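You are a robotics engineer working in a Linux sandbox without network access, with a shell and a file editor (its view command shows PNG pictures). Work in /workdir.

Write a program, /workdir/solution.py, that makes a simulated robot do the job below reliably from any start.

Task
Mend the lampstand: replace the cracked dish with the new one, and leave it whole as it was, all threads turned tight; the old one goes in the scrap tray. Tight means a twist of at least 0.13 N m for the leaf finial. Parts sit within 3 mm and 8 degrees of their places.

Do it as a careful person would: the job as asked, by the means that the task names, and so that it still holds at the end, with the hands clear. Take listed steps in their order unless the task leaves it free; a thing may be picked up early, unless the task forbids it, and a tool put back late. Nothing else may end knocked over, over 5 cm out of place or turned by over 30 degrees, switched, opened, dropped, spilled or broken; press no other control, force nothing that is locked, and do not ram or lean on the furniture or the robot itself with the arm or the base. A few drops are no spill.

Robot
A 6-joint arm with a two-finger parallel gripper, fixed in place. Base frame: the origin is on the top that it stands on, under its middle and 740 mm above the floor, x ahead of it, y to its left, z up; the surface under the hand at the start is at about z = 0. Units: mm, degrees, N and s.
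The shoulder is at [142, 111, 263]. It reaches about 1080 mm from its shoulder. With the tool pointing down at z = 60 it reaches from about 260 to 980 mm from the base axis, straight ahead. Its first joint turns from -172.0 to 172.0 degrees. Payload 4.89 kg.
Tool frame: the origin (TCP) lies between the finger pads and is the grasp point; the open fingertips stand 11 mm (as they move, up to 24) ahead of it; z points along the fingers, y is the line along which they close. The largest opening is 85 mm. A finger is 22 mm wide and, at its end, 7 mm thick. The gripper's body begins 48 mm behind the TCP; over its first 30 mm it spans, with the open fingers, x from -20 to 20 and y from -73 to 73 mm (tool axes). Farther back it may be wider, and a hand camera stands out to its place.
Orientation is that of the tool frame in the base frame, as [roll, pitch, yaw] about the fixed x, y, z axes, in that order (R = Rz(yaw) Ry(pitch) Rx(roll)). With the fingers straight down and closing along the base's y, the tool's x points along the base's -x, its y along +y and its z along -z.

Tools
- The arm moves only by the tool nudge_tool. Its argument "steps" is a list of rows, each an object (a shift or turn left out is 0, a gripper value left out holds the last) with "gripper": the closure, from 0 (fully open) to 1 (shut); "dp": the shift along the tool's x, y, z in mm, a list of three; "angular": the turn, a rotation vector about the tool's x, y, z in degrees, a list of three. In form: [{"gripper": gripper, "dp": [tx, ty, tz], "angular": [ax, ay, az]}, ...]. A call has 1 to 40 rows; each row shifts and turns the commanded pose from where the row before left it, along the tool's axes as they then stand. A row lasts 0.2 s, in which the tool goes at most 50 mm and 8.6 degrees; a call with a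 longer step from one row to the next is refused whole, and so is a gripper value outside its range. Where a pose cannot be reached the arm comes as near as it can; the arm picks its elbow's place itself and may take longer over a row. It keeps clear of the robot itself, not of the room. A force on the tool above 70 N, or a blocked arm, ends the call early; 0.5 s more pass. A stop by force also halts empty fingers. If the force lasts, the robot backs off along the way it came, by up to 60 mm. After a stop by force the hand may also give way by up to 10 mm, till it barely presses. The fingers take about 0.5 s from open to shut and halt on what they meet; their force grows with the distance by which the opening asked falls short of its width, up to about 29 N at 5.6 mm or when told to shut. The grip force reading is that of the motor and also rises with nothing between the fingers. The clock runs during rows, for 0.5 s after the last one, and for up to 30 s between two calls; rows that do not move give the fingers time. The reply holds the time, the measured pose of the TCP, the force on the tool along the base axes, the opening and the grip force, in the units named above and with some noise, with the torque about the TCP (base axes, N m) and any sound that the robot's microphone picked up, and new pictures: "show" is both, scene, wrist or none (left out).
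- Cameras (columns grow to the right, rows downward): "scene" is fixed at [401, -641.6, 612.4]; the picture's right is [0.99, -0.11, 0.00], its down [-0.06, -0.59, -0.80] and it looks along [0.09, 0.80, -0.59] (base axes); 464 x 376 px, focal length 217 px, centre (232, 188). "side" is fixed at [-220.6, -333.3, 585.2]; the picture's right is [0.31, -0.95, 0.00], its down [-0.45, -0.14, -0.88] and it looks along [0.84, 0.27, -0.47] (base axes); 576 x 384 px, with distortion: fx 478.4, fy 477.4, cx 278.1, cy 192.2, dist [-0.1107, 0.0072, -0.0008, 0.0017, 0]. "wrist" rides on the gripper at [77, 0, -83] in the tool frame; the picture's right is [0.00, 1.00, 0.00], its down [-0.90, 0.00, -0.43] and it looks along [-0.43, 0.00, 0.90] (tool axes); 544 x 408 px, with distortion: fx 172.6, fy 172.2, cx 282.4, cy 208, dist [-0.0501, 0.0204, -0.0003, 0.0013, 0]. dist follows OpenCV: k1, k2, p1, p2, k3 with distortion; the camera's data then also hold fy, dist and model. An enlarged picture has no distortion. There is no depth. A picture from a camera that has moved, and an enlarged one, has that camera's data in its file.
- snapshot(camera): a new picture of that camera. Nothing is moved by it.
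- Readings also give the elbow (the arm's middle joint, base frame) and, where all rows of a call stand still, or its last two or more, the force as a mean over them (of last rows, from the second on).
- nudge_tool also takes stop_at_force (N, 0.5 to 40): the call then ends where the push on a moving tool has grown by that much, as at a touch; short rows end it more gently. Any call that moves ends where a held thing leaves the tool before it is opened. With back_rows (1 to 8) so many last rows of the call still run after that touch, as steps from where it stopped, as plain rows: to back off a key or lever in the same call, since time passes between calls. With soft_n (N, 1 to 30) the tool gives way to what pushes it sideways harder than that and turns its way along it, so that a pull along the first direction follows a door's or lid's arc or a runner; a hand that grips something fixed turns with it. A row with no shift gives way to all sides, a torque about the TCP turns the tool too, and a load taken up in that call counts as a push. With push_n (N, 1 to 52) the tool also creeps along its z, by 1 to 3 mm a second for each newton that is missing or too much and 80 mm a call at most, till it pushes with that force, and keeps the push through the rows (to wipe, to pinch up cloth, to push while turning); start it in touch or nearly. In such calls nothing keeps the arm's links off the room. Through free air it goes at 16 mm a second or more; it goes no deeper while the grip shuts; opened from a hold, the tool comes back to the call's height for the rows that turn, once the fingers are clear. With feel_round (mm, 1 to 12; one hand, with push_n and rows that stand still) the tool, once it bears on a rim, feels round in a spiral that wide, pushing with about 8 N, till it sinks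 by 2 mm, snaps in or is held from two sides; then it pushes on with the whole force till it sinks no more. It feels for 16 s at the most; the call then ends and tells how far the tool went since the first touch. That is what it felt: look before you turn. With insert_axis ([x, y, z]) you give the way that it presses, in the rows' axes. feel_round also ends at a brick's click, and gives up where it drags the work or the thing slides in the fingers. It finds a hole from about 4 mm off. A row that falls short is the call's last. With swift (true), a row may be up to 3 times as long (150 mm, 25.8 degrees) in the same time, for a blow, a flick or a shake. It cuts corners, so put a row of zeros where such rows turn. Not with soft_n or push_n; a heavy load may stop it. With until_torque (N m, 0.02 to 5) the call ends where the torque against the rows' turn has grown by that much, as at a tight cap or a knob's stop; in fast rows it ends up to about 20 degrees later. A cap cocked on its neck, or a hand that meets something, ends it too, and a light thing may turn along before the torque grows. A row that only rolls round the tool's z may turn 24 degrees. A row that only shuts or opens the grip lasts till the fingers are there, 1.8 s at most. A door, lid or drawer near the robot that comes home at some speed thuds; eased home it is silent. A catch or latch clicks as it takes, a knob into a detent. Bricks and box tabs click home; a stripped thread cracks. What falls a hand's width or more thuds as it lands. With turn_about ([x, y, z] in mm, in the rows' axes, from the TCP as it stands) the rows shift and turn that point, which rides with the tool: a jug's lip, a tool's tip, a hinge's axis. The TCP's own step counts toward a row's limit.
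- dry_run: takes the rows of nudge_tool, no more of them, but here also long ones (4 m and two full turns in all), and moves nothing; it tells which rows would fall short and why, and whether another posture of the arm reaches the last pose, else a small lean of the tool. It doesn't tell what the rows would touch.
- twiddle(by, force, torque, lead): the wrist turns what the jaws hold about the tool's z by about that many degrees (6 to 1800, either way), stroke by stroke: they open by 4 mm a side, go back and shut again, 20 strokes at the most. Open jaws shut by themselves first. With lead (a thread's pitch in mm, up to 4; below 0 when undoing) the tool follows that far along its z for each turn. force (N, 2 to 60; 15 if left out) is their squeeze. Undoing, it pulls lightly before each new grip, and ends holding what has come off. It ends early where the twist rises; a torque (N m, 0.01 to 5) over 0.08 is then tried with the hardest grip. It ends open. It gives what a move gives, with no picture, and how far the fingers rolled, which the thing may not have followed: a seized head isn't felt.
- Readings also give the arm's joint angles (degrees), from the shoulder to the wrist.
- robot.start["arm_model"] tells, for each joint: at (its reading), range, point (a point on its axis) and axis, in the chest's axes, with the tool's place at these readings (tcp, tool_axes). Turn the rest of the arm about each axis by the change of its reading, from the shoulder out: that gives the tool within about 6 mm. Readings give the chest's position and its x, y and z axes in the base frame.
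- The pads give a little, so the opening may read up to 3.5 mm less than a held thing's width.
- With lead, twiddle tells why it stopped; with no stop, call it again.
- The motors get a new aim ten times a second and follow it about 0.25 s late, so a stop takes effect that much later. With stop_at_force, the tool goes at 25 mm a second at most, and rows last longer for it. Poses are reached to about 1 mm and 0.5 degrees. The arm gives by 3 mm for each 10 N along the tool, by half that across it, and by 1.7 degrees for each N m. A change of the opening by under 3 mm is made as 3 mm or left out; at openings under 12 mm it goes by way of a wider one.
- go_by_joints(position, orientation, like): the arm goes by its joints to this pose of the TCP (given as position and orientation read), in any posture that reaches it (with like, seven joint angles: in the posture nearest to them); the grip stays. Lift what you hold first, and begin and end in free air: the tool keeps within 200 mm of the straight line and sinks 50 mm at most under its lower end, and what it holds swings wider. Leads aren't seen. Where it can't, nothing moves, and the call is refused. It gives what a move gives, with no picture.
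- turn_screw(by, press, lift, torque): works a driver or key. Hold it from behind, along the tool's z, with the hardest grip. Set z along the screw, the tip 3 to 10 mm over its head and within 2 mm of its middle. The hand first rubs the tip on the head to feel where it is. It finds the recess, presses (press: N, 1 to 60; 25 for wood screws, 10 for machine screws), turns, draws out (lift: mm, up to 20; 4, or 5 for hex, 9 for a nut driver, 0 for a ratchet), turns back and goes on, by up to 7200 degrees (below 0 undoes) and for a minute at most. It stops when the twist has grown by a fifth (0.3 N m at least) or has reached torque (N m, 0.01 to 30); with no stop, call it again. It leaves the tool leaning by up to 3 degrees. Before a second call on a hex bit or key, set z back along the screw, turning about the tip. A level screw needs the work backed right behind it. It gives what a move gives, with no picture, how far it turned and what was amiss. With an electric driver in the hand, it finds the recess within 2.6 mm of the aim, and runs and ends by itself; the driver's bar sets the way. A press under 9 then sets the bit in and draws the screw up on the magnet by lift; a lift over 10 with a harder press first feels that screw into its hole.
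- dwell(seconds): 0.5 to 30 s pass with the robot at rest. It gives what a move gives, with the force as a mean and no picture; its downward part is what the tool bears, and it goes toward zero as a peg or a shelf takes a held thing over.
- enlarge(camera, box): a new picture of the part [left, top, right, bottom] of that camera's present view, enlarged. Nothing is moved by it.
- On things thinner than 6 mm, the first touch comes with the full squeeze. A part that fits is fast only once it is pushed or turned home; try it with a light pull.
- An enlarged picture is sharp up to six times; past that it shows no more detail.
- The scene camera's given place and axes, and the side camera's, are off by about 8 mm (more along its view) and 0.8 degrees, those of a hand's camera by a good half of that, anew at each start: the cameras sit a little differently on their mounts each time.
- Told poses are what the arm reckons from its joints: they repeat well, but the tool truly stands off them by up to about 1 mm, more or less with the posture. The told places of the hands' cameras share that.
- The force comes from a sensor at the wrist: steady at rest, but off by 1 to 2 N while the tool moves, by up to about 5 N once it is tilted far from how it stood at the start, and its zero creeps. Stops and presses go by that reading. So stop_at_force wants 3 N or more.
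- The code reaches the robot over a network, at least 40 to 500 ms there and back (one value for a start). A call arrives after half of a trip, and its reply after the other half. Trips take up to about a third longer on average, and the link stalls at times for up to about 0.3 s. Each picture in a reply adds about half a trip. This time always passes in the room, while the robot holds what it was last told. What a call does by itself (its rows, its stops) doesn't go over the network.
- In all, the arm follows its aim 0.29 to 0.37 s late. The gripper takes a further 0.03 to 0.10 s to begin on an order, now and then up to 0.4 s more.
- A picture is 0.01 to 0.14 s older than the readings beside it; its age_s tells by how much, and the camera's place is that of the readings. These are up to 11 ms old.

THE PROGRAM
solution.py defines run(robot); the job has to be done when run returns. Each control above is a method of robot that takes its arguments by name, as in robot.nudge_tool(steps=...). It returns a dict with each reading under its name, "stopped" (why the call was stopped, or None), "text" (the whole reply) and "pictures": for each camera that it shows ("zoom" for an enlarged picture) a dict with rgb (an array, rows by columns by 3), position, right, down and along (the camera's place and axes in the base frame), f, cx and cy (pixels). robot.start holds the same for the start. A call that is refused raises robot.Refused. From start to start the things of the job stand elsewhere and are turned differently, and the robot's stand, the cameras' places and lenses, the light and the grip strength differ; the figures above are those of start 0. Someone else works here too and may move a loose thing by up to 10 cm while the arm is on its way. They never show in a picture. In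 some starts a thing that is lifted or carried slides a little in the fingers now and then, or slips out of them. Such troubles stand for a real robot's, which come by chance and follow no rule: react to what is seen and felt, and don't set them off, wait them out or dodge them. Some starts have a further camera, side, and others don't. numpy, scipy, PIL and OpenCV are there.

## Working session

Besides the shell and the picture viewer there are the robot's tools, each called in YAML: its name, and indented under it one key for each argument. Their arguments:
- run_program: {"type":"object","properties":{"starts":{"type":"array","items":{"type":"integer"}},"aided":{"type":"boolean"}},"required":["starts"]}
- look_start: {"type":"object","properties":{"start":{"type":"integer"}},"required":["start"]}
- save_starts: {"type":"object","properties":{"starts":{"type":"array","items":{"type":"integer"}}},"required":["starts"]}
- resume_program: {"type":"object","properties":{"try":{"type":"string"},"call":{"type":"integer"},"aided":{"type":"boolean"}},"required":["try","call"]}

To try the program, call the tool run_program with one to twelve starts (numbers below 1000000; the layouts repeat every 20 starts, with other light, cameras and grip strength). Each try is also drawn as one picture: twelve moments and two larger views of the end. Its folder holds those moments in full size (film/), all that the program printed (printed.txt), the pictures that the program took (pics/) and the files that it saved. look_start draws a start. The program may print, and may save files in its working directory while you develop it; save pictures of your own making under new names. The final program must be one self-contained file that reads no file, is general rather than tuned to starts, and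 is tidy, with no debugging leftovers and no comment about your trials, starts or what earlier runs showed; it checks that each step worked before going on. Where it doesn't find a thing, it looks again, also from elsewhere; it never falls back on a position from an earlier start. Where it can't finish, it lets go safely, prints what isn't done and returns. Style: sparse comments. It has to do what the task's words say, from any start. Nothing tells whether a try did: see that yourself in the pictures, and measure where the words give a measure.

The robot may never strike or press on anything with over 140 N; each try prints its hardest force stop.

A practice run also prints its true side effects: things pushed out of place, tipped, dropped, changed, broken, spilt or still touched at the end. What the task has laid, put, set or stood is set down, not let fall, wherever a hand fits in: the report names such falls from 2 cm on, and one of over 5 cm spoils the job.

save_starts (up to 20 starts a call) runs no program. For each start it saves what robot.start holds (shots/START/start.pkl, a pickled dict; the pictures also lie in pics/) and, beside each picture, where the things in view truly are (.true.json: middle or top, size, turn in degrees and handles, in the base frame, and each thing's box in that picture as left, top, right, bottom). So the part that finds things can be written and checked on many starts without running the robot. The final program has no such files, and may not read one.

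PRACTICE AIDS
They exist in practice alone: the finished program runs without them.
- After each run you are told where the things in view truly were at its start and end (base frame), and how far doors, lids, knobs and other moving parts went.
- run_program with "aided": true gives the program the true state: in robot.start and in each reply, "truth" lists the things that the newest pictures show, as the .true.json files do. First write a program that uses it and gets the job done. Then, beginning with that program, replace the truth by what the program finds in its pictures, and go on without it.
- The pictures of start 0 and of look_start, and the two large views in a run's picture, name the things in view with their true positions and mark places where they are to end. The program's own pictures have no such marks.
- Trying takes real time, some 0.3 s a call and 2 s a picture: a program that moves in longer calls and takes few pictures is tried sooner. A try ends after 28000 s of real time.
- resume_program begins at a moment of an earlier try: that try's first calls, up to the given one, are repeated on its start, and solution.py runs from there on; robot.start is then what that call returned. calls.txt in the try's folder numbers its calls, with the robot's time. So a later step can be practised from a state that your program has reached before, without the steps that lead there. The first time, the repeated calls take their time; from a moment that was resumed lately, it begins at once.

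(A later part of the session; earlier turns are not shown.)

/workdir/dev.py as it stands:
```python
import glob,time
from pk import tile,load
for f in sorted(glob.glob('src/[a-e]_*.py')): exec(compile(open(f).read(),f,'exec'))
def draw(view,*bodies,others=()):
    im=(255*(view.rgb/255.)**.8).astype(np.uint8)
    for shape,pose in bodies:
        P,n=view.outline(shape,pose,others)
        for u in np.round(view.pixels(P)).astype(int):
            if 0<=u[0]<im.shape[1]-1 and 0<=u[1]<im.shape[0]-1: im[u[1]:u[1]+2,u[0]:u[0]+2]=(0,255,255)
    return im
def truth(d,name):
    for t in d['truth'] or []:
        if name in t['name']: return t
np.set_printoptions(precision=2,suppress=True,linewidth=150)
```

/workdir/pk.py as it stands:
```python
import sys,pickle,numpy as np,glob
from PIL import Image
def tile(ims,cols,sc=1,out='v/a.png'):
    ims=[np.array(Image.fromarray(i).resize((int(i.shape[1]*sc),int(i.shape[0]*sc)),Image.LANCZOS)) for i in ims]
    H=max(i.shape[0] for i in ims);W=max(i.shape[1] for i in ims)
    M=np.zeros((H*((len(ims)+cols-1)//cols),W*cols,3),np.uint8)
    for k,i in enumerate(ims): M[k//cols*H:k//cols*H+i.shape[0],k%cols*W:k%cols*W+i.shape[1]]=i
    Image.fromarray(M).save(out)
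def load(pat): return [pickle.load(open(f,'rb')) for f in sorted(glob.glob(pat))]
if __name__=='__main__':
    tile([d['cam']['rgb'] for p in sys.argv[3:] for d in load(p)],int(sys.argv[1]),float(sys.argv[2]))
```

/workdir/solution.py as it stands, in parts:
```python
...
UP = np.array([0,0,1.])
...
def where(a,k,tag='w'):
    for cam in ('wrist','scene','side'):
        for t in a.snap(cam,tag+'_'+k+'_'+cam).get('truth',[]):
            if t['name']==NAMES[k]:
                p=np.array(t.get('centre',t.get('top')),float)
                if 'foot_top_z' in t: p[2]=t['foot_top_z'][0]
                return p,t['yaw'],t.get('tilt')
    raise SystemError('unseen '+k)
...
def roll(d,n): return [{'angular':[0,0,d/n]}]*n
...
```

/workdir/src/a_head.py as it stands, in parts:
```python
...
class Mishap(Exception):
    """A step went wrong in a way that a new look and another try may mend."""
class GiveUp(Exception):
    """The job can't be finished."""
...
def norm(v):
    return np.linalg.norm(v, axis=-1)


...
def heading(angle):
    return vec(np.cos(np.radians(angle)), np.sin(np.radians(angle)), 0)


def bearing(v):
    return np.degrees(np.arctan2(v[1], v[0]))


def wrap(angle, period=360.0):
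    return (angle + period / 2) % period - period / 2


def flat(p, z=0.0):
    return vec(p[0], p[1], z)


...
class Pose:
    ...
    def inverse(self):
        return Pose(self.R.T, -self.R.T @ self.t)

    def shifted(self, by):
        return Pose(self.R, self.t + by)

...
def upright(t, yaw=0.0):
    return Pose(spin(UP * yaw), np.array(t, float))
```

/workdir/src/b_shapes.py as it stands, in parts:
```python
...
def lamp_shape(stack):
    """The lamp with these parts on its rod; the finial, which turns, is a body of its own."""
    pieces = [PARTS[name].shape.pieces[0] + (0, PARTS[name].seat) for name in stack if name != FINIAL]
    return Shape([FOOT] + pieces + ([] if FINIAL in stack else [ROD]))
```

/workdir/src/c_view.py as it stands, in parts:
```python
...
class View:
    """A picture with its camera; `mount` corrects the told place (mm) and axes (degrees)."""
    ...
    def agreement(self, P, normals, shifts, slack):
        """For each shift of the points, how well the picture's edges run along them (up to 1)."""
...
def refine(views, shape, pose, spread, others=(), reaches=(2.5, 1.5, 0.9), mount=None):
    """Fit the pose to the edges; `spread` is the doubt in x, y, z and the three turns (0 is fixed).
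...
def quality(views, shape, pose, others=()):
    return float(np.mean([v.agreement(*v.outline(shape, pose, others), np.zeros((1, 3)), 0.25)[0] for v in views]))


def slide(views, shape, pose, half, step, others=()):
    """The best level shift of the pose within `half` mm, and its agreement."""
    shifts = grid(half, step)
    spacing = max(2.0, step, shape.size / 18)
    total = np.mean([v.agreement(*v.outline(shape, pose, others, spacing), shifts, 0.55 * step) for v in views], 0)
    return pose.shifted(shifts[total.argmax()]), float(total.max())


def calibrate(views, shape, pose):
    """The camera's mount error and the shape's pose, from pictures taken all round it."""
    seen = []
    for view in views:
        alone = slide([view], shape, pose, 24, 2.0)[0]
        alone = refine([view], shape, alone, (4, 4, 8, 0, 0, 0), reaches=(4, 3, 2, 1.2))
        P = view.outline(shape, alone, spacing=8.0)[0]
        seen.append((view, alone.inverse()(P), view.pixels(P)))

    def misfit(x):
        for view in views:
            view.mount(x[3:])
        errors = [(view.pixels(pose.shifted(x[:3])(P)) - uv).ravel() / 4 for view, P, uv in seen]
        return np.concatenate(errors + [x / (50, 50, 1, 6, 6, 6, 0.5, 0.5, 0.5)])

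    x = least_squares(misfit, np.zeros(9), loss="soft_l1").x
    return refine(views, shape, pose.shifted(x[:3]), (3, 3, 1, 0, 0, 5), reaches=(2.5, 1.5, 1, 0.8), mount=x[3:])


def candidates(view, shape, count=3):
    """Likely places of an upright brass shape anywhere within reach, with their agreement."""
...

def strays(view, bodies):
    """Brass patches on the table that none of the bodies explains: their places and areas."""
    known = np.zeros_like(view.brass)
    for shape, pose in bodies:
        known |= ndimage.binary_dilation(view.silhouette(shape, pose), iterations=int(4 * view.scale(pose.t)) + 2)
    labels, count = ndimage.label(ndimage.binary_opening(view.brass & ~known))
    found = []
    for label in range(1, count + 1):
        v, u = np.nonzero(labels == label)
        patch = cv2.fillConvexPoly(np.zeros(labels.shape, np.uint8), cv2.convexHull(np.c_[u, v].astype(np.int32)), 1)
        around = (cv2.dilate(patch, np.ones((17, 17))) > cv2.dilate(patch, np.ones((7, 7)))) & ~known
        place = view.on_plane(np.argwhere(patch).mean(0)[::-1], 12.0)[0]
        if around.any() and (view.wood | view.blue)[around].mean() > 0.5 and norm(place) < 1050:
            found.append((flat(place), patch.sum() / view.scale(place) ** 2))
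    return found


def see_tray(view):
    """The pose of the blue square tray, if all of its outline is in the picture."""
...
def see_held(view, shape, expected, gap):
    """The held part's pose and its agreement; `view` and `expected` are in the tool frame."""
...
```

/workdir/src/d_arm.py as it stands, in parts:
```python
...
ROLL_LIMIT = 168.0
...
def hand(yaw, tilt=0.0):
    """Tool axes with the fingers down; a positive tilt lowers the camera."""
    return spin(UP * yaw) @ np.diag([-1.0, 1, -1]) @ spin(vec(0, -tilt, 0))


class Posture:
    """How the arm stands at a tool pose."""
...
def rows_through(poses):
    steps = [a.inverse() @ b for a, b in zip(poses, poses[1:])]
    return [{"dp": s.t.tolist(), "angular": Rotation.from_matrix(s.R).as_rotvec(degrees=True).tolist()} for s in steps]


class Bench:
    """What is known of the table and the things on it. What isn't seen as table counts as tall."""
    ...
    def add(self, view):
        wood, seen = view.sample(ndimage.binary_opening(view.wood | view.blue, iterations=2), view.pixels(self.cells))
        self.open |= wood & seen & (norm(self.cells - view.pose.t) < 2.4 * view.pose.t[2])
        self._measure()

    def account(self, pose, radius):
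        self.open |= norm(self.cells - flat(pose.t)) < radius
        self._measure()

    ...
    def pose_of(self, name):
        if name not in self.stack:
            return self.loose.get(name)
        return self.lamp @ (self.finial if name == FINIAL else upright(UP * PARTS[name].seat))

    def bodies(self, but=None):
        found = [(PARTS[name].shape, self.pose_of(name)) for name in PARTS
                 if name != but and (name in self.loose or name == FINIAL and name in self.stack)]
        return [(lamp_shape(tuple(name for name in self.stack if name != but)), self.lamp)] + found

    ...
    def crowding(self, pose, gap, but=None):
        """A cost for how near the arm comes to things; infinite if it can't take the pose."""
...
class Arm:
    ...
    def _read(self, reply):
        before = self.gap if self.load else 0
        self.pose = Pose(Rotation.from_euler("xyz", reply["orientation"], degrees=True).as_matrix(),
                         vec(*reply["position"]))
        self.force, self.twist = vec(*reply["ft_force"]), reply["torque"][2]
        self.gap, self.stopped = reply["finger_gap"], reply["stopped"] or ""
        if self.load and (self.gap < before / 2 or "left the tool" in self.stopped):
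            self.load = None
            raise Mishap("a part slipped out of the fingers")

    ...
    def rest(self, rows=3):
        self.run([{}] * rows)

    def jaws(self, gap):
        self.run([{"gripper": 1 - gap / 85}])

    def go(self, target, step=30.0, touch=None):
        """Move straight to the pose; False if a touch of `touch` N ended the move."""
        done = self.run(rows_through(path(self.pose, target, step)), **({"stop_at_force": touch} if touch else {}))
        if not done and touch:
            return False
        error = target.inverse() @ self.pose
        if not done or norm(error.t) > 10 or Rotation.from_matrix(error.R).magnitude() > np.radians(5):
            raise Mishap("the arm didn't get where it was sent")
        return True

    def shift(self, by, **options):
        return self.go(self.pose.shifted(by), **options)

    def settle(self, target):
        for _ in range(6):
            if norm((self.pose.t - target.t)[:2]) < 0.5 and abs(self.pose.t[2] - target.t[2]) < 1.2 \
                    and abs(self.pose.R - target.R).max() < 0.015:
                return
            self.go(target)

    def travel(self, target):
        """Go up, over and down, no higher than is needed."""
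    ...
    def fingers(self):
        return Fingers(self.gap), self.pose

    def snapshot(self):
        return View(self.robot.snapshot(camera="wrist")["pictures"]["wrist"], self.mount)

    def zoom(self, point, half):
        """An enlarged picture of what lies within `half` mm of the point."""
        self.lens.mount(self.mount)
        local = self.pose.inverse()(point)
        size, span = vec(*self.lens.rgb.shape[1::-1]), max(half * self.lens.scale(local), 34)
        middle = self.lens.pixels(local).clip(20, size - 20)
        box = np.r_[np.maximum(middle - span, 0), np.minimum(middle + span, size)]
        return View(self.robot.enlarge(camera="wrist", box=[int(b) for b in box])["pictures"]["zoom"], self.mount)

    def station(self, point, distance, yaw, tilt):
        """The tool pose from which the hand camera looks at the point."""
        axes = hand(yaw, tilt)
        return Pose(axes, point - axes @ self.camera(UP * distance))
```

```bash
cd /workdir && python - <<'E'
s=open('src/c_view.py').read()
s=s.replace('''def calibrate(views, shape, pose):''','''def locate(views, shape, pose, others=(), half=12):
    """The upright shape's pose near the given one, and its agreement."""
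    pose = slide(views, shape, pose, half, 1.5, others)[0]
    pose = refine(views, shape, pose, (2, 2, 0, 0, 0, 0 if shape.leaf is None else 4), others)
    return pose, quality(views, shape, pose, others)


def calibrate(views, shape, pose):''')
s=s.replace("(3, 3, 1, 0, 0, 5)","(3, 3, 1, 0, 0, 0)")
s=s.replace('''def strays(view, bodies):''','''def see_lamp(views, shape):
    """The rough pose of the lamp, wherever it stands."""
    found = [candidate for view in views for candidate in candidates(view, shape)]
    votes = [sum(score ** 2 for score, other in found if norm(other.t - pose.t) < 45) for _, pose in found]
    return found[np.argmax(votes)][1] if found and max(votes) > 0.13 else None


def strays(view, bodies):''')
open('src/c_view.py','w').write(s)
s=open('src/d_arm.py').read()
s=s.replace('''    def settle(self, target):''','''    def roll(self, angle, step=22.5, **options):
        count = int(np.ceil(abs(angle) / step))
        return self.run([{"angular": [0, 0, angle / count]} for _ in range(count)], **options)

    def settle(self, target):''')
s=s.replace('''        if self.load and (self.gap <''','''        if self.stopped and "changed by" not in self.stopped: log("STOP", self.pose.t, self.stopped[:70])  # DEV
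        if "heard" in reply["text"]: log("HEARD", [l for l in reply["text"].split("\\n") if "heard" in l])  # DEV
        DEV["clock"] = reply["clock"]  # DEV
        if self.load and (self.gap <''')
s=s.replace('''        return View(self.robot.snapshot(camera="wrist")["pictures"]["wrist"], self.mount)''','''        return self._view(self.robot.snapshot(camera="wrist"), "wrist")''')
s=s.replace('''        return View(self.robot.enlarge(camera="wrist", box=[int(b) for b in box])["pictures"]["zoom"], self.mount)''','''        return self._view(self.robot.enlarge(camera="wrist", box=[int(b) for b in box]), "zoom")''')
s=s.replace('''    def snapshot(self):''','''    def _view(self, reply, camera):
        keep(self, reply, camera)  # DEV
        return View(reply["pictures"][camera], self.mount)

    def snapshot(self):''')
s=s.replace('''            raise Mishap("the arm didn't get where it was sent")''','''            log("SHORT", error.t, self.stopped)  # DEV
            raise Mishap("the arm didn't get where it was sent")''')
open('src/d_arm.py','w').write(s)
E
cat > src/e_job.py <<'E'


# ---------------------------------------------------------------- finding things

FOUND = 0.48  # the agreement from which a fit is believed


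class Finder:
    """Moves the hand camera about and keeps the bench up to date."""

    def __init__(self, arm):
        self.arm, self.bench = arm, arm.bench

    def in_the_way(self):
        arm = self.arm
        return [arm.fingers()] + ([(arm.load[0], arm.pose @ arm.load[1])] if arm.load else [])

    def stand(self, point, distance, tilt, yaw):
        """Point the camera at a place, from as near the given side as there is room."""
        for inward in range(0, 400, 60):
            aim = point - inward * heading(bearing(point))
            turns = np.arange(-180, 180, 15)
            poses = [self.arm.station(aim, distance, yaw + turn, tilt) for turn in turns]
            costs = [self.bench.crowding(pose, self.arm.gap) for pose in poses] + 5 * abs(turns)
            if np.isfinite(costs.min()):
                return self.arm.travel(poses[costs.argmin()])
        raise Mishap("there is no place to look from")

    def overviews(self, point):
        """Pictures from high above the point, and then from round about it."""
        ahead = bearing(point) - 15
        yield self.overview(point, ahead)
        yield self.overview(point, ahead + 110)
        for angle in range(0, 360, 60):
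            if self.bench.room(place := point + 220 * heading(ahead + angle)) > 150:
                yield self.overview(place, bearing(place) - 15)

    def overview(self, point, yaw):
        self.stand(flat(point), 520, -25, yaw)
        view = self.arm.snapshot()
        self.bench.add(view)
        return view

    def look_round(self, turn):
        arm = self.arm
        place = flat(arm.pose.t * min(1, 450 / norm(arm.pose.t[:2])), 480)
        arm.go(Pose(arm.pose.R, place))
        arm.go(Pose(hand(bearing(place) - 20 + turn, 15), place))
        return [arm.snapshot(), View(arm.robot.snapshot(camera="scene")["pictures"]["scene"])]

    def survey(self):
        """Find the lamp and calibrate the hand camera on it."""
        bench, shape = self.bench, lamp_shape(self.bench.stack)
        views = [View(picture) for picture in self.arm.robot.start["pictures"].values()]
        for turn in (0, -60, 60, -120, 120):
            if (lamp := see_lamp(views, shape)) is not None:
                bench.lamp = lamp
                bench.lamp = see_lamp([self.overview(lamp.t, bearing(lamp.t) - 15)], shape) or lamp
                if self.calibrate(shape):
                    return
            views = self.look_round(turn)
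        raise GiveUp("the lampstand wasn't found")

    def calibrate(self, shape):
        arm, bench = self.arm, self.bench
        bench.account(bench.lamp, 110)
        views = []
        for turn, tilt in ((45, 0), (135, 25), (-135, 0), (-45, 25)):
            self.stand(bench.lamp(UP * 160), 245, tilt, bearing(bench.lamp.t) - 15 + turn)
            bench.add(arm.snapshot())
            views.append(arm.zoom(bench.lamp(UP * 140), 100))
        lamp, mount = calibrate(views, shape, bench.lamp)
        scores = [quality([view], shape, lamp) for view in views]
        log("calibrate", lamp.t, mount, vec(*scores), off("vase stem", lamp))  # DEV
        if min(scores) < FOUND:
            return False
        bench.lamp, arm.mount = lamp, mount
        return self.on_rod(FINIAL, views)

    def on_rod(self, name, views):
        """Whether the pictures show the part in its place on the rod; notes how the finial stands."""
        bench, part = self.bench, PARTS[name]
        others = bench.bodies(but=name)
        pose = bench.lamp @ upright(UP * part.seat)
        if name == FINIAL:
            tries = [pose.shifted(UP * z).turned(yaw, pose.t) for z in (0, 2, 4, 6) for yaw in range(0, 180, 6)]
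            pose = max(tries, key=lambda p: quality(views, part.shape, p, others))
        fit = refine(views, part.shape, pose, (0.5, 0.5, 1, 0, 0, 4 * (name == FINIAL)), others)
        score = quality(views, part.shape, fit, others)
        log("on_rod", name, round(score, 2), fit.t - bench.lamp.t, round(fit.yaw, 1), off(name, fit))  # DEV
        if score < FOUND or abs(fit.t[2] - pose.t[2]) > 3:
            return False
        if name == FINIAL:
            bench.finial = upright(UP * (fit.t[2] - bench.lamp.t[2]), fit.yaw)
        return True

    def check_lamp(self):
        """Refit the lamp from where the hand is; returns the picture."""
        bench, shape = self.bench, lamp_shape(self.bench.stack)
        view = self.arm.zoom(bench.lamp(UP * 130), 90)
        lamp, score = locate([view], shape, bench.lamp, self.in_the_way() + bench.bodies()[1:])
        log("lamp", len(bench.stack), round(score, 2), lamp.t - bench.lamp.t, off("lamp foot", lamp))  # DEV
        if score < FOUND:
            raise Mishap("the lampstand isn't where it was")
        bench.lamp = lamp
        return view

    def check_rod(self):
        """The place of the rod's tip."""
        self.check_lamp()
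        lamp = self.bench.lamp
        views = [self.arm.zoom(lamp(UP * ROD_TOP), 30)]
        tip = refine(views, ROD_TIP, slide(views, ROD_TIP, lamp, 2.4, 0.4)[0], (1, 1, 0, 0, 0, 0), reaches=(0.8, 0.5))
        log("rod", round(quality(views, ROD_TIP, tip), 2), tip.t - lamp.t)  # DEV
        return (tip if quality(views, ROD_TIP, tip) > FOUND else lamp)(UP * ROD_TOP)

    def check_part(self, name):
        """Refit a part from where the hand is."""
        bench, shape = self.bench, PARTS[name].shape
        if name in bench.stack:
            view = self.check_lamp()
            others = bench.bodies(but=name) + self.in_the_way()
            pose = refine([view], shape, bench.pose_of(name), (0.5, 0.5, 0.5, 0, 0, 0), others)
            score = quality([view], shape, pose, others)
        else:
            view = self.arm.zoom(bench.loose[name](shape.middle), shape.size + 20)
            pose, score = locate([view], shape, bench.loose[name], bench.bodies(but=name) + self.in_the_way())
        log("part", name, round(score, 2), pose.t - bench.pose_of(name).t, off(name, pose))  # DEV
        if score < FOUND:
            raise Mishap("it isn't where it should be")
        if name in bench.loose:
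            bench.loose[name] = pose

    def check_load(self):
        """Refit the held part in the fingers; False if it wasn't made out."""
        arm = self.arm
        shape, expected = arm.load
        view = arm.zoom((arm.pose @ expected)(shape.middle), shape.size + 12)
        view.told = arm.camera
        view.mount(arm.mount)
        pose, score = see_held(view, shape, expected, arm.gap)
        log("load", round(score, 2), pose.t - expected.t, Rotation.from_matrix(pose.R @ expected.R.T).as_rotvec(degrees=True), off(DEV["name"], arm.pose @ pose))  # DEV
        if score > FOUND:
            arm.load = shape, pose
        return score > FOUND

    def find_lamp(self):
        """Find the lamp again; returns close pictures of it from two sides."""
        bench, shape = self.bench, lamp_shape(self.bench.stack)
        overviews = self.overviews(bench.lamp.t)
        while True:
            views = []
            for turn in (50, -50):
                self.stand(bench.lamp(UP * 150), 255, 25, bearing(bench.lamp.t) - 15 + turn)
                views.append(self.arm.zoom(bench.lamp(UP * 125), 115))
            lamp, score = locate(views, shape, bench.lamp, bench.bodies()[1:], half=21)
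            log("find_lamp", round(score, 2), lamp.t, off("lamp foot", lamp))  # DEV
            if score > 0.8 * FOUND:
                bench.lamp = lamp
                bench.account(lamp, 110)
                return views
            lamp = next(filter(None, (see_lamp([view], shape) for view in overviews)), None)
            if lamp is None:
                raise GiveUp("the lampstand wasn't found again")
            bench.lamp = lamp.shifted(UP * bench.lamp.t[2])

    def find_tray(self):
        bench = self.bench
        tray = next(filter(None, map(see_tray, self.overviews((bench.tray or bench.lamp).t))), None)
        if tray is None:
            raise GiveUp("the scrap tray wasn't found")
        log("tray", tray.t, off("scrap tray", tray))  # DEV
        bench.tray = tray
        bench.account(tray, 125)

    def find_part(self, name, near):
        bench, shape = self.bench, PARTS[name].shape
        bench.loose.pop(name, None)
        for view in self.overviews(near):
            spots = [place for place, area in strays(view, bench.bodies()) if area > 0.25 * shape.radius * shape.height]
            log("strays", name, strays(view, bench.bodies()))  # DEV
            for place in sorted(spots, key=lambda p: norm(p - flat(near)))[:3]:
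                bench.account(upright(place), shape.size + 30)
                views = []
                for turn in (50, -50):
                    self.stand(place + UP * 15, 260, 0, bearing(place) - 15 + turn)
                    views.append(self.arm.zoom(place + UP * 15, shape.size + 35))
                pose, score = locate(views, shape, upright(flat(place, bench.lamp.t[2])), bench.bodies(), half=30)
                log("find_part", name, round(score, 2), pose.t, off(name, pose))  # DEV
                if score > FOUND:
                    bench.loose[name] = pose
                    return
            if name != NEW: break  # DEV
        raise GiveUp(f"the {name} wasn't found")


# ---------------------------------------------------------------- the job

TIGHT = 0.19  # N m; leaves a margin over the 0.13 asked for the sensor's noise
WINDUP = 12.0  # degrees that the finial ends past the place where its thread took


class Job:
    def __init__(self, robot):
        self.bench = Bench()
        self.arm = Arm(robot, self.bench)
        self.finder = Finder(self.arm)
        self.leaf_yaw = None
        self.tight = False

    def choose(self, poses, gap, but=None):
        """The index of the tool pose with the most room, on it and on the way down to it."""
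        now = Posture(self.arm.pose).roll
        costs = [sum(self.bench.crowding(pose.shifted(UP * rise), gap, but) for rise in (0, 25, 60, 110))
                 + abs(Posture(pose).roll - now) for pose in poses]
        if np.isinf(min(costs)):
            raise Mishap("there is no room for the hand")
        return int(np.argmin(costs))

    def above(self, name, grip):
        """The grip raised till the fingertips are well over the part, and over the rod it is on."""
        top = self.bench.pose_of(name)(PARTS[name].shape.skin)[:, 2].max()
        if name in self.bench.stack:
            top = max(top, self.bench.lamp.t[2] + ROD_TOP)
        return grip.shifted(UP * (top + 26 - grip(UP * 24)[2]))

    def grips(self, name):
        part = PARTS[name]
        turns = (0, 180) if name == FINIAL else range(0, 360, 15)
        return [Pose(hand(turn, part.tilt), UP * part.hold) @ upright(-UP * GRIP_DEPTH) for turn in turns]

    def approach(self, name):
        """Bring the open fingers round the part; returns its pose in the tool frame."""
        arm, bench = self.arm, self.bench
        arm.jaws(PARTS[name].opening)
        grips = self.grips(name)
        grip = grips[self.choose([bench.pose_of(name) @ grip for grip in grips], arm.gap, name)]
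        arm.travel(self.above(name, bench.pose_of(name) @ grip))
        self.finder.check_part(name)
        target = bench.pose_of(name) @ grip
        arm.go(self.above(name, target))
        if not arm.go(target, step=5, touch=8):
            raise Mishap("the fingers met something on the way to it")
        arm.settle(target)
        return grip.inverse()

    def close(self, name):
        self.arm.jaws(0)
        log("close", name, self.arm.gap, self.arm.force)  # DEV
        if abs(self.arm.gap - PARTS[name].width) > 3.5:
            raise Mishap("the fingers didn't close on it")

    def pick(self, name):
        arm, bench = self.arm, self.bench
        in_hand = self.approach(name)
        rise = 20
        if name == FINIAL and name in bench.stack:
            self.unscrew()
        else:
            self.close(name)
            if name in bench.stack:
                rise = ROD_TOP - PARTS[name].seat + 15
        bench.stack = tuple(other for other in bench.stack if other != name)
        bench.loose.pop(name, None)
        arm.load, start = (PARTS[name].shape, in_hand), arm.pose
        if not arm.shift(UP * rise, step=5, touch=14):
            arm.go(start, step=3, touch=14)
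            arm.load = None
            raise Mishap("it didn't come free")

    def release(self, name):
        arm = self.arm
        arm.load = None
        arm.jaws(PARTS[name].opening)
        arm.go(self.above(name, arm.pose), step=15)
        self.finder.check_part(name)

    def placing(self, name, place, yaws=range(0, 360, 15)):
        """The held part upright at the place, turned so that the hand has room."""
        poses = [upright(place, yaw) for yaw in yaws]
        return poses[self.choose([pose @ self.arm.load[1].inverse() for pose in poses], PARTS[name].opening)]

    def set_down(self, name, place):
        arm = self.arm
        pose = self.placing(name, place)
        arm.travel(pose.shifted(UP * 30) @ arm.load[1].inverse())
        self.finder.check_load()
        target = pose @ arm.load[1].inverse()
        arm.go(target.shifted(UP * 30))
        if not arm.go(target.shifted(UP * 5), step=4, touch=6):
            raise Mishap("something is in the way where it should go")
        if arm.go(target.shifted(-UP * 12), step=1.2, touch=4):
            raise Mishap("nothing took its weight")
        log("down", name, arm.pose.t - target.t)  # DEV
        self.bench.loose[name] = pose
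        self.release(name)

    def park(self, name):
        bench = self.bench
        cells = bench.cells[(norm(bench.cells) > 380) & (norm(bench.cells) < 780)]
        room, away = bench.room(cells), norm(cells - flat(bench.lamp.t))
        cost = np.where((room > PARTS[name].shape.radius + 30) & (away > 180), away - np.minimum(room, 220), np.inf)
        for other, pose in bench.loose.items():
            gap = norm(cells - flat(pose.t)) - PARTS[other].shape.size
            cost += np.where(gap < PARTS[name].shape.radius + 65, np.inf, (other == NEW) * (160 - gap).clip(0))
        if bench.tray is not None:
            cost[norm(cells - bench.tray.t) < 220] = np.inf
        if np.isinf(cost.min()):
            raise GiveUp("there is no free place on the table")
        log("park", name, cells[cost.argmin()] - bench.lamp.t, room[cost.argmin()])  # DEV
        self.set_down(name, flat(cells[cost.argmin()], bench.lamp.t[2]))

    def scrap(self, name):
        bench = self.bench
        bench.tray = see_tray(self.arm.snapshot()) or bench.tray
        self.set_down(name, flat(bench.tray.t, bench.lamp.t[2] + TRAY_FLOOR))
        self.finder.find_tray()

    def mount(self, name):
        arm, bench, part = self.arm, self.bench, PARTS[name]
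        pose = self.placing(name, bench.lamp(UP * part.seat))
        if name == FINIAL:
            poses = [upright(pose.t, self.leaf_yaw + WINDUP + turn) for turn in (0, 180)]
            pose = poses[self.best_for_turning([p @ arm.load[1].inverse() for p in poses], 1)]
        over = pose.shifted(UP * (ROD_TOP + 25 - part.seat)) @ arm.load[1].inverse()
        arm.travel(over.shifted(-heading(bearing(over.R[:, 0])) * max(70, part.shape.radius + 35)))
        tip = self.finder.check_rod()
        if not self.finder.check_load():
            raise Mishap("it sits badly in the fingers")
        target = Pose(pose.R, tip) @ arm.load[1].inverse()
        arm.go(target.shifted(UP * 20))
        rings = [1.7 * heading(a) for a in range(0, 360, 60)] + [3.2 * heading(a) for a in range(15, 360, 30)]
        for offset in [0 * UP] + rings:
            arm.settle(target.shifted(offset + UP * 4))
            arm.shift(-UP * 14, step=1, touch=5)
            log("try", name, offset[:2], arm.pose.t - target.t, arm.force)  # DEV
            if self.start_thread(tip) if name == FINIAL else arm.pose.t[2] < target.t[2] - 5:
                break
            arm.shift(UP * 5)
        else:
            raise Mishap("its hole didn't find the rod")
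        if name != FINIAL:
            self.lower(target.t[2] - ROD_TOP + part.seat)
        bench.stack += (name,)
        if name != FINIAL:
            self.release(name)

    def lower(self, height):
        """Slide the held part down the rod till the tool is at this height, easing it where it binds."""
        arm = self.arm
        for _ in range(6):
            free = arm.force
            if arm.pose.t[2] < height + 6 or arm.shift(UP * (height + 4 - arm.pose.t[2]), step=4, touch=9):
                arm.shift(UP * (height - 5 - arm.pose.t[2]), step=1, touch=6)
            log("lower", round(arm.pose.t[2] - height, 1), arm.force, bool(arm.stopped))  # DEV
            if arm.pose.t[2] < height + 2.5:
                return
            arm.shift(UP * 3 + flat(arm.force - free).clip(-6, 6) / 5)
        arm.shift(UP * (self.bench.lamp.t[2] + ROD_TOP + 10 - (arm.pose @ arm.load[1]).t[2]), step=4, touch=14)
        raise Mishap("it didn't go down to its seat")

    def best_for_turning(self, poses, way):
        """The index of the pose from which the last joint turns farthest; way 1 is to tighten."""
        costs = [way * p.roll if p.reachable else np.inf for p in map(Posture, poses)]
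        if np.isinf(min(costs)):
            raise GiveUp("the finial is out of reach")
        return int(np.argmin(costs))

    def stroke(self, way):
        return way * min(180, ROLL_LIMIT - 2 - way * Posture(self.arm.pose).roll)

    def follow_finial(self, start):
        """Note how far the finial has turned with the hand."""
        turn = Posture(self.arm.pose).yaw - Posture(start).yaw
        height = np.clip(self.bench.finial.t[2] + turn / 360, PARTS[FINIAL].seat, ROD_TOP - 2)
        self.bench.finial = upright(UP * height, bearing(self.arm.pose.R[:, 1]) - 90)

    def regrip(self, way):
        """Take the leaf afresh with room to turn it; returns the twist that the empty hand reads."""
        arm = self.arm
        poses = [self.bench.pose_of(FINIAL) @ grip for grip in self.grips(FINIAL)]
        target = poses[self.best_for_turning(poses, way)]
        arm.jaws(PARTS[FINIAL].opening)
        if abs(back := Posture(target).roll - Posture(arm.pose).roll) > 20:
            arm.roll(back)
        arm.settle(target)
        zero = arm.twist
        self.close(FINIAL)
        return zero

    def holds_fast(self, pull=3.5):
        """Pull lightly on the finial."""
        arm = self.arm
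        height = arm.pose.t[2]
        arm.run([{"dp": (arm.pose.R.T @ UP * pull / 3).tolist()}] * 3 + [{}] * 2)
        log("pull", round(arm.pose.t[2] - height, 1), arm.force, round(self.bench.finial.t[2], 1))  # DEV
        return arm.pose.t[2] - height < 1.4

    def unscrew(self):
        arm = self.arm
        self.tight = False
        for count in range(40):
            self.regrip(-1)
            start = arm.pose
            turned = arm.roll(self.stroke(-1), step=15 if count else 6)
            self.follow_finial(start)
            if not turned:
                raise Mishap("it didn't turn")
            if not self.holds_fast():
                return
        raise GiveUp("the finial doesn't come off")

    def start_thread(self, tip):
        """Turn the finial on the rod's tip with a light push; True if its thread has taken."""
        arm = self.arm
        start = arm.pose
        angles = np.linspace(0, self.stroke(1), 31)
        arm.run(rows_through([start.turned(-a, tip).shifted(-UP * a / 120) for a in angles]), until_torque=0.12)
        if not self.holds_fast(pull=4.5):
            return False
        self.bench.finial = upright(UP * (ROD_TOP - 3))
        self.follow_finial(start)
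        arm.load = None
        return True

    def tighten(self):
        arm = self.arm
        for _ in range(40):
            self.regrip(1)
            start = arm.pose
            free = arm.roll(self.stroke(1), step=6, until_torque=0.08)
            self.follow_finial(start)
            log("stroke", free, round(self.bench.finial.t[2], 1), round(self.bench.finial.yaw), arm.force, arm.twist)  # DEV
            if not free and self.pull_tight():
                self.tight = True
                arm.jaws(PARTS[FINIAL].opening)
                return arm.go(self.above(FINIAL, arm.pose), step=15)
        raise GiveUp("the finial doesn't come tight")

    def pull_tight(self):
        """Creep on till the twist at rest is enough."""
        arm = self.arm
        zero = self.regrip(1)
        start, twists = arm.pose, []
        for _ in range(30):
            if np.mean(twists[-3:] or 0) < TIGHT and (not twists or twists[-1] < TIGHT):
                arm.roll(1.5)
            arm.rest()
            twists.append(arm.twist - zero)
            log("  creep", round(Posture(arm.pose).yaw, 1), round(twists[-1], 2))  # DEV
            if len(twists) > 2 and np.mean(twists[-3:]) >= TIGHT:
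                break
        self.follow_finial(start)
        return np.mean(twists[-3:]) >= TIGHT

    def recover(self, name):
        """Get the hand clear and find out afresh where things are."""
        arm, bench = self.arm, self.bench
        if arm.load:
            self.park(name)
        near = (bench.pose_of(name) or arm.pose).t
        arm.jaws(max(arm.gap, PARTS[name].opening))
        arm.shift(UP * max(20, 270 - arm.pose.t[2]), step=20)
        arm.jaws(85)
        bench.stack = tuple(other for other in bench.stack if other != name)
        bench.loose.pop(name, None)
        top = bench.stack[-1] if bench.stack else None
        fits = PARTS[name].seat == (PARTS[top].seat + PARTS[top].shape.height if top else PARTS[OLD].seat)
        views = self.finder.find_lamp()
        if fits and self.finder.on_rod(name, views):
            bench.stack += (name,)
        else:
            self.finder.find_part(name, near)
        if name == OLD:
            self.finder.find_tray()

    def parked(self, name):
        pose = self.bench.loose.get(name)
        return pose is not None and pose.lean < 5 and norm(pose.t - self.bench.lamp.t) > 150

    def scrapped(self, name):
        pose = self.bench.loose.get(name)
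        return pose is not None and pose.lean < 5 and \
            abs(self.bench.tray.inverse()(pose(PARTS[name].shape.skin))[:, :2]).max() < TRAY_SIDE / 2

    def mounted(self, name):
        return name in self.bench.stack

    def achieve(self, name, action, done):
        DEV["name"] = name  # DEV
        for attempt in range(10):
            try:
                if attempt:
                    self.recover(name)
                if not done(name):
                    log("==", name, action.__name__, attempt)  # DEV
                    self.pick(name)
                    action(name)
                if done(name):
                    return
            except Mishap as mishap:
                log("MISHAP", mishap, self.arm.pose.t - self.bench.lamp.t)  # DEV
                print(f"{name}: {mishap}; looking again")
        raise GiveUp(f"the {name} couldn't be put in its place")

    def mend(self):
        bench, finder = self.bench, self.finder
        finder.survey()
        self.leaf_yaw = bench.finial.yaw
        finder.find_tray()
        finder.find_part(NEW, bench.lamp.t)
        for name in (FINIAL, WICK_DISH, VASE):
            self.achieve(name, self.park, self.parked)
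        self.achieve(OLD, self.scrap, self.scrapped)
        for name in (NEW, VASE, WICK_DISH, FINIAL):
            self.achieve(name, self.mount, self.mounted)
        self.tighten()
        views = finder.find_lamp()
        for name in bench.stack:
            if not finder.on_rod(name, views):
                raise GiveUp(f"the {name} doesn't sit in its place")
        log("END", round(wrap(bench.finial.yaw - self.leaf_yaw, 180), 1), bench.finial.t)  # DEV


def run(robot):
    job = Job(robot)
    try:
        job.mend()
        print("Done: the new dish is on, the finial is tight and the cracked dish is in the tray.")
    except (GiveUp, Mishap, robot.Refused) as reason:
        log("FAIL", reason)  # DEV
        print(f"Not done: {reason}.")
E
cat > devsuffix.py <<'E'


import pickle, sys
np.set_printoptions(precision=1, suppress=True, linewidth=200)
DEV = {"clock": 0, "n": 0, "truth": None, "name": None, "lines": []}
def log(*a):
    DEV["lines"].append("%4.0f #%d " % (DEV["clock"], DEV["n"]) + " ".join(str(x) for x in a))
    open("log.txt", "w").write("\n".join(DEV["lines"]) + "\n")
def keep(arm, reply, camera):
    DEV["n"] += 1; DEV["truth"] = reply.get("truth")
    f = sys._getframe(3); tag = f.f_code.co_name; b = arm.bench
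    pk = lambda p: None if p is None else (p.R, p.t)
    pickle.dump(dict(cam=reply["pictures"][camera], p=arm.pose.t, R=arm.pose.R, gap=arm.gap, truth=DEV["truth"], mount=arm.mount, name=DEV["name"],
                     load=arm.load and pk(arm.load[1]), lamp=pk(b.lamp), tray=pk(b.tray), stack=b.stack, finial=pk(b.finial), loose={k: pk(v) for k, v in b.loose.items()}),
                open("d%03d_%s.pkl" % (DEV["n"], tag), "wb"))
def off(name, pose):
    for t in DEV["truth"] or []:
        if t["name"] == name:
            c = np.array(t.get("centre", t.get("top")), float)
            if name in PARTS and pose.t[2] > -50 and not (name == "vase stem" and pose.t[2] < 5 and c[2] > 100):
                return "T:%s tilt %s yaw %s" % (pose(PARTS[name].shape.middle) - c, t.get("tilt"), t.get("yaw"))
            return "T:%s" % (pose.t - c)[:2]
    return ""
E
cat > build.py <<'E'
import glob,sys
text=''.join(open(f).read() for f in sorted(glob.glob('src/[a-z]_*.py')))
if 'final' in sys.argv: text=''.join(l for l in text.splitlines(True) if not l.rstrip().endswith('# DEV'))
else:
    text+=open('devsuffix.py').read()
    for f in sys.argv[1:]: text+='\n'+open(f).read()
compile(text,'solution.py','exec'); open('solution.py','w').write(text); print(len(text.splitlines()),'lines')
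E
python build.py && python -m pyflakes solution.py 2>/dev/null | head
```

```text
1291 lines
```

run_program:
  starts: [2,1]
  aided: true

```text
start 2: the program ran to its end; ended at 440 s after 240 calls; force stops 0; side effects: none; picture: runs/009_start2/film.png
truly, at the start (base frame, mm): new dish middle [709.0, -403.0, 12.0], turned -128.0 degrees; vase stem middle [573.0, -205.0, 128.0], turned -45.0 degrees; small wick dish middle [573.0, -205.0, 160.0], turned -45.0 degrees; leaf finial middle [573.0, -205.0, 199.0], turned -45.0 degrees; cracked dish middle [573.0, -205.0, 94.0], turned -45.0 degrees; scrap tray top [817.0, -244.0, 4.0], turned -45.0 degrees
truly, at the end (base frame, mm): new dish middle [709.0, -403.0, 12.0], turned -128.0 degrees; vase stem middle [445.0, -69.0, 22.0], turned -45.0 degrees; small wick dish middle [431.0, -316.0, 10.0], turned -51.0 degrees; leaf finial middle [396.0, -176.0, 29.0], turned 106.0 degrees; cracked dish middle [816.0, -241.0, 16.0], turned 142.0 degrees; scrap tray top [817.0, -244.0, 4.0], turned -45.0 degrees; scrap tray middle [817.0, -244.0, 9.0], turned -45.0 degrees; lamp foot middle [573.0, -204.0, 90.0], turned -45.0 degrees; leaflet middle [694.0, 95.0, 133.0], turned -56.0 degrees
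cracked dish: the arm didn't get where it was sent; looking again
cracked dish: the arm didn't get where it was sent; looking again
cracked dish: the arm didn't get where it was sent; looking again
cracked dish: the arm didn't get where it was sent; looking again
cracked dish: the arm didn't get where it was sent; looking again
cracked dish: the arm didn't get where it was sent; looking again
cracked dish: the arm didn't get where it was sent; looking again
cracked dish: the arm didn't get where it was sent; looking again
cracked dish: the arm didn't get where it was sent; looking again
cracked dish: the arm didn't get where it was sent; looking again
Not done: the cracked dish couldn't be put in its place.

start 1: the program ran to its end; ended at 321 s after 195 calls; force stops 0; side effects: none; picture: runs/009_start1/film.png
truly, at the start (base frame, mm): new dish middle [683.0, -469.0, 12.0], turned -143.0 degrees; vase stem middle [538.0, -240.0, 128.0], turned -45.0 degrees; small wick dish middle [538.0, -240.0, 160.0], turned -45.0 degrees; leaf finial middle [538.0, -240.0, 199.0], turned -45.0 degrees; cracked dish middle [537.0, -240.0, 94.0], turned -45.0 degrees; scrap tray top [781.0, -279.0, 4.0], turned -45.0 degrees; leaflet middle [741.0, 39.0, 133.0], turned -46.0 degrees
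truly, at the end (base frame, mm): new dish middle [683.0, -469.0, 12.0], turned -143.0 degrees; vase stem middle [361.0, -275.0, 22.0], turned -60.0 degrees; small wick dish middle [392.0, -136.0, 10.0], turned -44.0 degrees; leaf finial middle [457.0, -402.0, 29.0], turned 104.0 degrees; cracked dish middle [784.0, -280.0, 16.0], turned -128.0 degrees; scrap tray top [781.0, -279.0, 4.0], turned -45.0 degrees; scrap tray middle [781.0, -279.0, 9.0], turned -45.0 degrees; leaflet middle [741.0, 39.0, 133.0], turned -46.0 degrees
cracked dish: the arm didn't get where it was sent; looking again
cracked dish: the arm didn't get where it was sent; looking again
cracked dish: the arm didn't get where it was sent; looking again
cracked dish: the arm didn't get where it was sent; looking again
cracked dish: the arm didn't get where it was sent; looking again
cracked dish: the arm didn't get where it was sent; looking again
cracked dish: the arm didn't get where it was sent; looking again
cracked dish: the arm didn't get where it was sent; looking again
cracked dish: the arm didn't get where it was sent; looking again
cracked dish: the arm didn't get where it was sent; looking again
Not done: the cracked dish couldn't be put in its place.
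```

```bash
cd /workdir && head -75 runs/009_start2/log.txt | cut -c1-210; grep -m3 -A1 SHORT runs/009_start1/log.txt | cut -c1-250
```

```text
  32 #9 calibrate [ 572.3 -204.4   -0. ] [-5.3  2.3  7.2  0.1 -0.  -0.4] [0.7 0.7 0.7 0.7] T:[-0.7  0.6]
  32 #9 on_rod leaf finial 0.64 [  0.1  -0.  169.9] 135.0 T:[-0.6  0.6 -0.1] tilt 0 yaw -45.0
  40 #10 tray [ 818.5 -242.7    0. ] T:[1.5 1.3]
  40 #11 strays new dish [(array([ 712.6, -400. ,    0. ]), np.float64(8992.976017382302))]
  51 #13 find_part new dish 0.89 [ 708.8 -402.7   -0. ] T:[-0.2  0.3 -0. ] tilt 0 yaw -128.0
  51 #13 == leaf finial park 0
  57 #14 lamp 4 0.79 [ 0.3  0.2 -0. ] T:[-0.4  0.8]
  57 #14 part leaf finial 0.71 [ 0.2 -0.2 -0. ] T:[-0.1  0.6 -0.2] tilt 0 yaw -45.0
  64 #14 close leaf finial 5.9 [0.2 1.8 0.5]
  73 #14 pull 0.0 [ 2.8 -3.4 -4.5] 170.4
  80 #14 close leaf finial 5.9 [-1.9 -1.   0.9]
  86 #14 pull 0.0 [ 2.3 -1.4 -7. ] 170.9
  93 #14 close leaf finial 5.9 [ 0.   0.  -0.2]
  98 #14 pull 0.0 [ 1.3 -3.  -7.7] 171.4
 105 #14 close leaf finial 5.9 [-1.5  0.4  0.4]
 110 #14 pull 0.0 [ 0.2  0.  -8.7] 171.9
 117 #14 close leaf finial 5.9 [-1.5  1.   0.7]
 122 #14 pull 0.0 [-0.3 -0.4 -8.9] 172.4
 132 #14 close leaf finial 5.9 [-0.9  0.   0.4]
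 137 #14 pull 0.0 [ 1.8 -4.  -7.2] 172.9
 144 #14 close leaf finial 5.9 [-1.2  0.4  0.1]
 149 #14 pull 0.1 [ 1.5 -4.  -7.8] 173.4
 157 #14 close leaf finial 5.9 [-1.5 -0.6  0. ]
 162 #14 pull 0.0 [-0.2  0.2 -9. ] 173.9
 170 #14 close leaf finial 5.9 [-1.7  0.7  0.8]
 176 #14 pull 0.0 [ 0.7  0.1 -8.4] 174.4
 183 #14 close leaf finial 5.9 [-0.9  0.5  1. ]
 188 #14 pull 0.0 [ 0.5 -0.1 -7.9] 174.9
 195 #14 close leaf finial 5.9 [-0.5  0.2  0.9]
 200 #14 pull 0.1 [ 0.7  0.  -8.9] 175.4
 207 #14 close leaf finial 5.9 [-1.1  0.5  1.1]
 213 #14 pull 0.0 [ 0.4  0.1 -9.3] 175.9
 221 #14 close leaf finial 5.9 [-1.3 -0.3  0.2]
 227 #14 pull 3.2 [-0.1  0.7 -1.4] 176.4
 228 #14 park leaf finial [-177.6   29.2    0. ] 293.4706118165838
 233 #15 load 0.78 [-0.8  0.6 -0.2] [-1.1 -1.5  0.5] T:[ 0.5 -0.2  0. ] tilt 0 yaw 105.0
 239 #15 down leaf finial [0.4 0.1 0.7]
 242 #16 part leaf finial 0.76 [ 0.8 -0.1  0. ] T:[-0.2  0.9 -0. ] tilt 0 yaw 106.0
 242 #16 == small wick dish park 0
 248 #17 lamp 3 0.78 [-0.5  0.5  0. ] T:[-0.9  0.3]
 248 #17 part small wick dish 0.79 [ 0.1 -0.   0.2] T:[-0.8  0.2  0.2] tilt 0 yaw -45.0
 254 #17 close small wick dish 23.0 [-0.1  0.6  0.5]
 256 #17 park small wick dish [-142.1 -111.3    0. ] 219.20310216782974
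 262 #18 load 0.83 [ 1.3  0.4 -0. ] [ 0.   0.1 -0. ] T:[-0.9 -0.1  0. ] tilt 0 yaw -51.0
 268 #18 down small wick dish [ 0.4 -0.3  0.3]
 271 #19 part small wick dish 0.83 [0.3 0.2 0. ] T:[-0.7  1.2 -0. ] tilt 0 yaw -51.0
 271 #19 == vase stem park 0
 277 #20 lamp 2 0.79 [0.1 0.1 0. ] T:[-0.8  0.3]
 277 #20 part vase stem 0.78 [ 0.1 -0.   0.5] T:[-0.7  0.3  0.5] tilt 0 yaw -45.0
 285 #20 close vase stem 35.9 [0.  0.6 0. ]
 289 #20 park vase stem [-127.2  133.7    0. ] 213.60009363293827
 295 #21 load 0.82 [ 0.6  0.4 -1.4] [-0.1  0.3 -0. ] T:[-0.1 -0.   1. ] tilt 0 yaw -45.0
 301 #21 down vase stem [0.1 0.  0.9]
 304 #22 part vase stem 0.81 [-0.2  1.3  0. ] T:[-0.2  0.3 -0. ] tilt 0 yaw -45.0
 304 #22 == cracked dish scrap 0
 310 #23 lamp 1 0.8 [-0.5  0.3  0. ] T:[-1.3  0.6]
 310 #23 part cracked dish 0.83 [-0.   0.   0.2] T:[-1.3  0.6  0.2] tilt 0 yaw -45.0
 323 #23 close cracked dish 21.8 [ 0.9 -0.1  1.1]
 336 #24 SHORT [ 11.7 -13.6   5.2] 
 336 #24 MISHAP the arm didn't get where it was sent [232.9 -41.4 255. ]
 336 #24 park cracked dish [ -46.7 -241.6    0. ] 191.44189719076647
 341 #25 load 0.86 [1.  0.6 0.4] [-0.2  0.3 -0.4] T:[-0.   0.  -0.1] tilt 0 yaw 173.0
 348 #25 down cracked dish [-0.1 -0.5  0.2]
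 350 #26 part cracked dish 0.77 [-0.2 -0.6  0. ] T:[ 0.8  0.4 -0. ] tilt 0 yaw 172.0
 364 #28 find_lamp 0.67 [ 572.1 -204.    -0. ] T:[-0.9 -0. ]
 364 #28 on_rod cracked dish -0.01 [ 2.   0.5 80.8] 0.0 T:[ 50.1 242.5  80.8] tilt 0 yaw 172.0
 370 #29 strays cracked dish [(array([ 523.9, -445. ,    0. ]), np.float64(9492.145685572053))]
 380 #31 find_part cracked dish 0.84 [ 524.2 -445.6   -0. ] T:[ 0.2  0.4 -0. ] tilt 0 yaw 172.0
 386 #32 tray [ 817.1 -241.9    0. ] T:[0.1 2.1]
 386 #32 == cracked dish scrap 1
 395 #33 part cracked dish 0.79 [ 0.3 -0.2  0. ] T:[ 0.6  0.3 -0. ] tilt 0 yaw 172.0
 402 #33 close cracked dish 21.8 [-0.4  0.3  1. ]
 410 #35 load 0.88 [ 0.3  0.4 -0.2] [0.1 0.3 0.2] T:[ 0.6 -0.5  0.9] tilt 0 yaw 142.0
 416 #35 down cracked dish [-0.4  0.6 -0.1]
 419 #36 part cracked dish 0.88 [-1.   0.7  0. ] T:[ 0.1 -0.1 -0. ] tilt 0 yaw 142.0
 304 #26 SHORT [-24.3   1.3  51.9] 
 304 #26 MISHAP the arm didn't get where it was sent [251.8 -36.8 356. ]
 306 #26 SHORT [-3.4  1.4 10.4] 
 306 #26 MISHAP the arm didn't get where it was sent [249.8 -36.6 365. ]
 308 #26 SHORT [-3.9  2.  10.2] 
 308 #26 MISHAP the arm didn't get where it was sent [247.8 -35.6 374.1]
```

```bash
cd /workdir && sed -n 76,84p runs/009_start2/log.txt | cut -c1-210; grep -B4 -m1 SHORT runs/009_start1/log.txt | cut -c1-200; awk '$2>326 && $2<338' runs/009_start2/calls.txt; python - <<'E'
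from dev import *
for f in ['runs/009_start2/d024*','runs/009_start2/d025*','runs/009_start2/d036*','runs/009_start2/d032*','runs/009_start1/d026*']:
    d=load(f)[0]; P=Posture(Pose(d['R'],d['p'])); print(d['p'],P.yaw,P.roll,P.swing,norm(P.wrist_joints[1]-SHOULDER))
E
python -c "
import pickle;print(pickle.load(open('shots/2/start.pkl','rb'))['arm_model'])"
```

```text
 422 #36 SHORT [-69.9  -1.4 142.4] 
 422 #36 MISHAP the arm didn't get where it was sent [246.5 -43.2 253.9]
 424 #36 SHORT [-3.6 -1.2  9.8] 
 424 #36 MISHAP the arm didn't get where it was sent [244.8 -42.8 263.2]
 427 #36 SHORT [-3.9 -1.7 10.1] 
 427 #36 MISHAP the arm didn't get where it was sent [242.9 -42.8 272.4]
 429 #36 SHORT [-3.4 -0.8 10.2] 
 429 #36 MISHAP the arm didn't get where it was sent [241.7 -41.8 281.9]
 431 #36 SHORT [-2.8 -1.8 10.5] 
 282 #23 close cracked dish 23.0 [ 0.1 -0.1 -0.6]
 294 #25 load 0.82 [ 0.1  0.7 -0.1] [-0.3 -0.4 -0.6] T:[-0.3  0.8 -0.7] tilt 1 yaw -127.0
 299 #25 down cracked dish [ 0.4 -0.9  5.7]
 301 #26 part cracked dish 0.8 [ 0.5 -1.3  0. ] T:[-0.   0.5 -0.6] tilt 0 yaw -128.0
 304 #26 SHORT [-24.3   1.3  51.9] 
172 328.6 s nudge_tool
173 328.9 s snapshot
174 330.2 s nudge_tool
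175 335.5 s nudge_tool
[ 567.9 -196.2  227.4] 120.0 -152.1764253751855 [-0.  26.9 -0. ] 379.8476017321823
[ 532.6 -449.9   64.4] -29.87636099603499 -19.777891612988977 [ 0.09 26.6   0.  ] 658.2450491450703
[ 820.6 -248.4   75.9] -60.02391560463063 25.785011328057617 [-0.09 26.9  -0.  ] 785.9180632517285
[ 809.5 -271.7  412.7] -106.77783052838461 68.19144044690934 [ 0.09 25.    0.  ] 798.6733410574872
[ 791.  -275.2   74.4] 29.719400593879655 -50.21003534520393 [ 0.83 27.4  -0.  ] 749.6467749935902
{'at': [-74.07, 8.09, 0.0, 85.91, 93.99, 89.99, -74.09], 'range': [[-170.0, 170.0], [-95.0, 112.0], [0.0, 0.0], [2.0, 164.0], [-66.0, 273.0], [-170.0, 170.0], [-175.0, 175.0]], 'point': [[60.0, 0.0, 0.0], [192.7, 37.9, 0.0], [192.7, 37.9, 0.0], [83.1, -55.6, 420.8], [190.5, -431.6, 393.5], [312.6, -396.7, 393.5], [340.1, -492.9, 293.4]], 'axis': [[0.0, 0.0, 1.0], [0.9616, 0.2745, 0.0], [0.0, 0.0, 0.0], [0.9616, 0.2745, 0.0], [-0.9616, -0.2745, 0.0], [-0.2745, 0.9616, 0.0002], [0.0001, 0.0003, -1.0]], 'slides': [False, False, False, False, False, False, False], 'tcp': [340.1, -492.8, 151.4], 'tool_axes': [[-1.0, -0.0004, -0.0001], [-0.0004, 1.0, 0.0003], [0.0001, 0.0003, -1.0]]}
```

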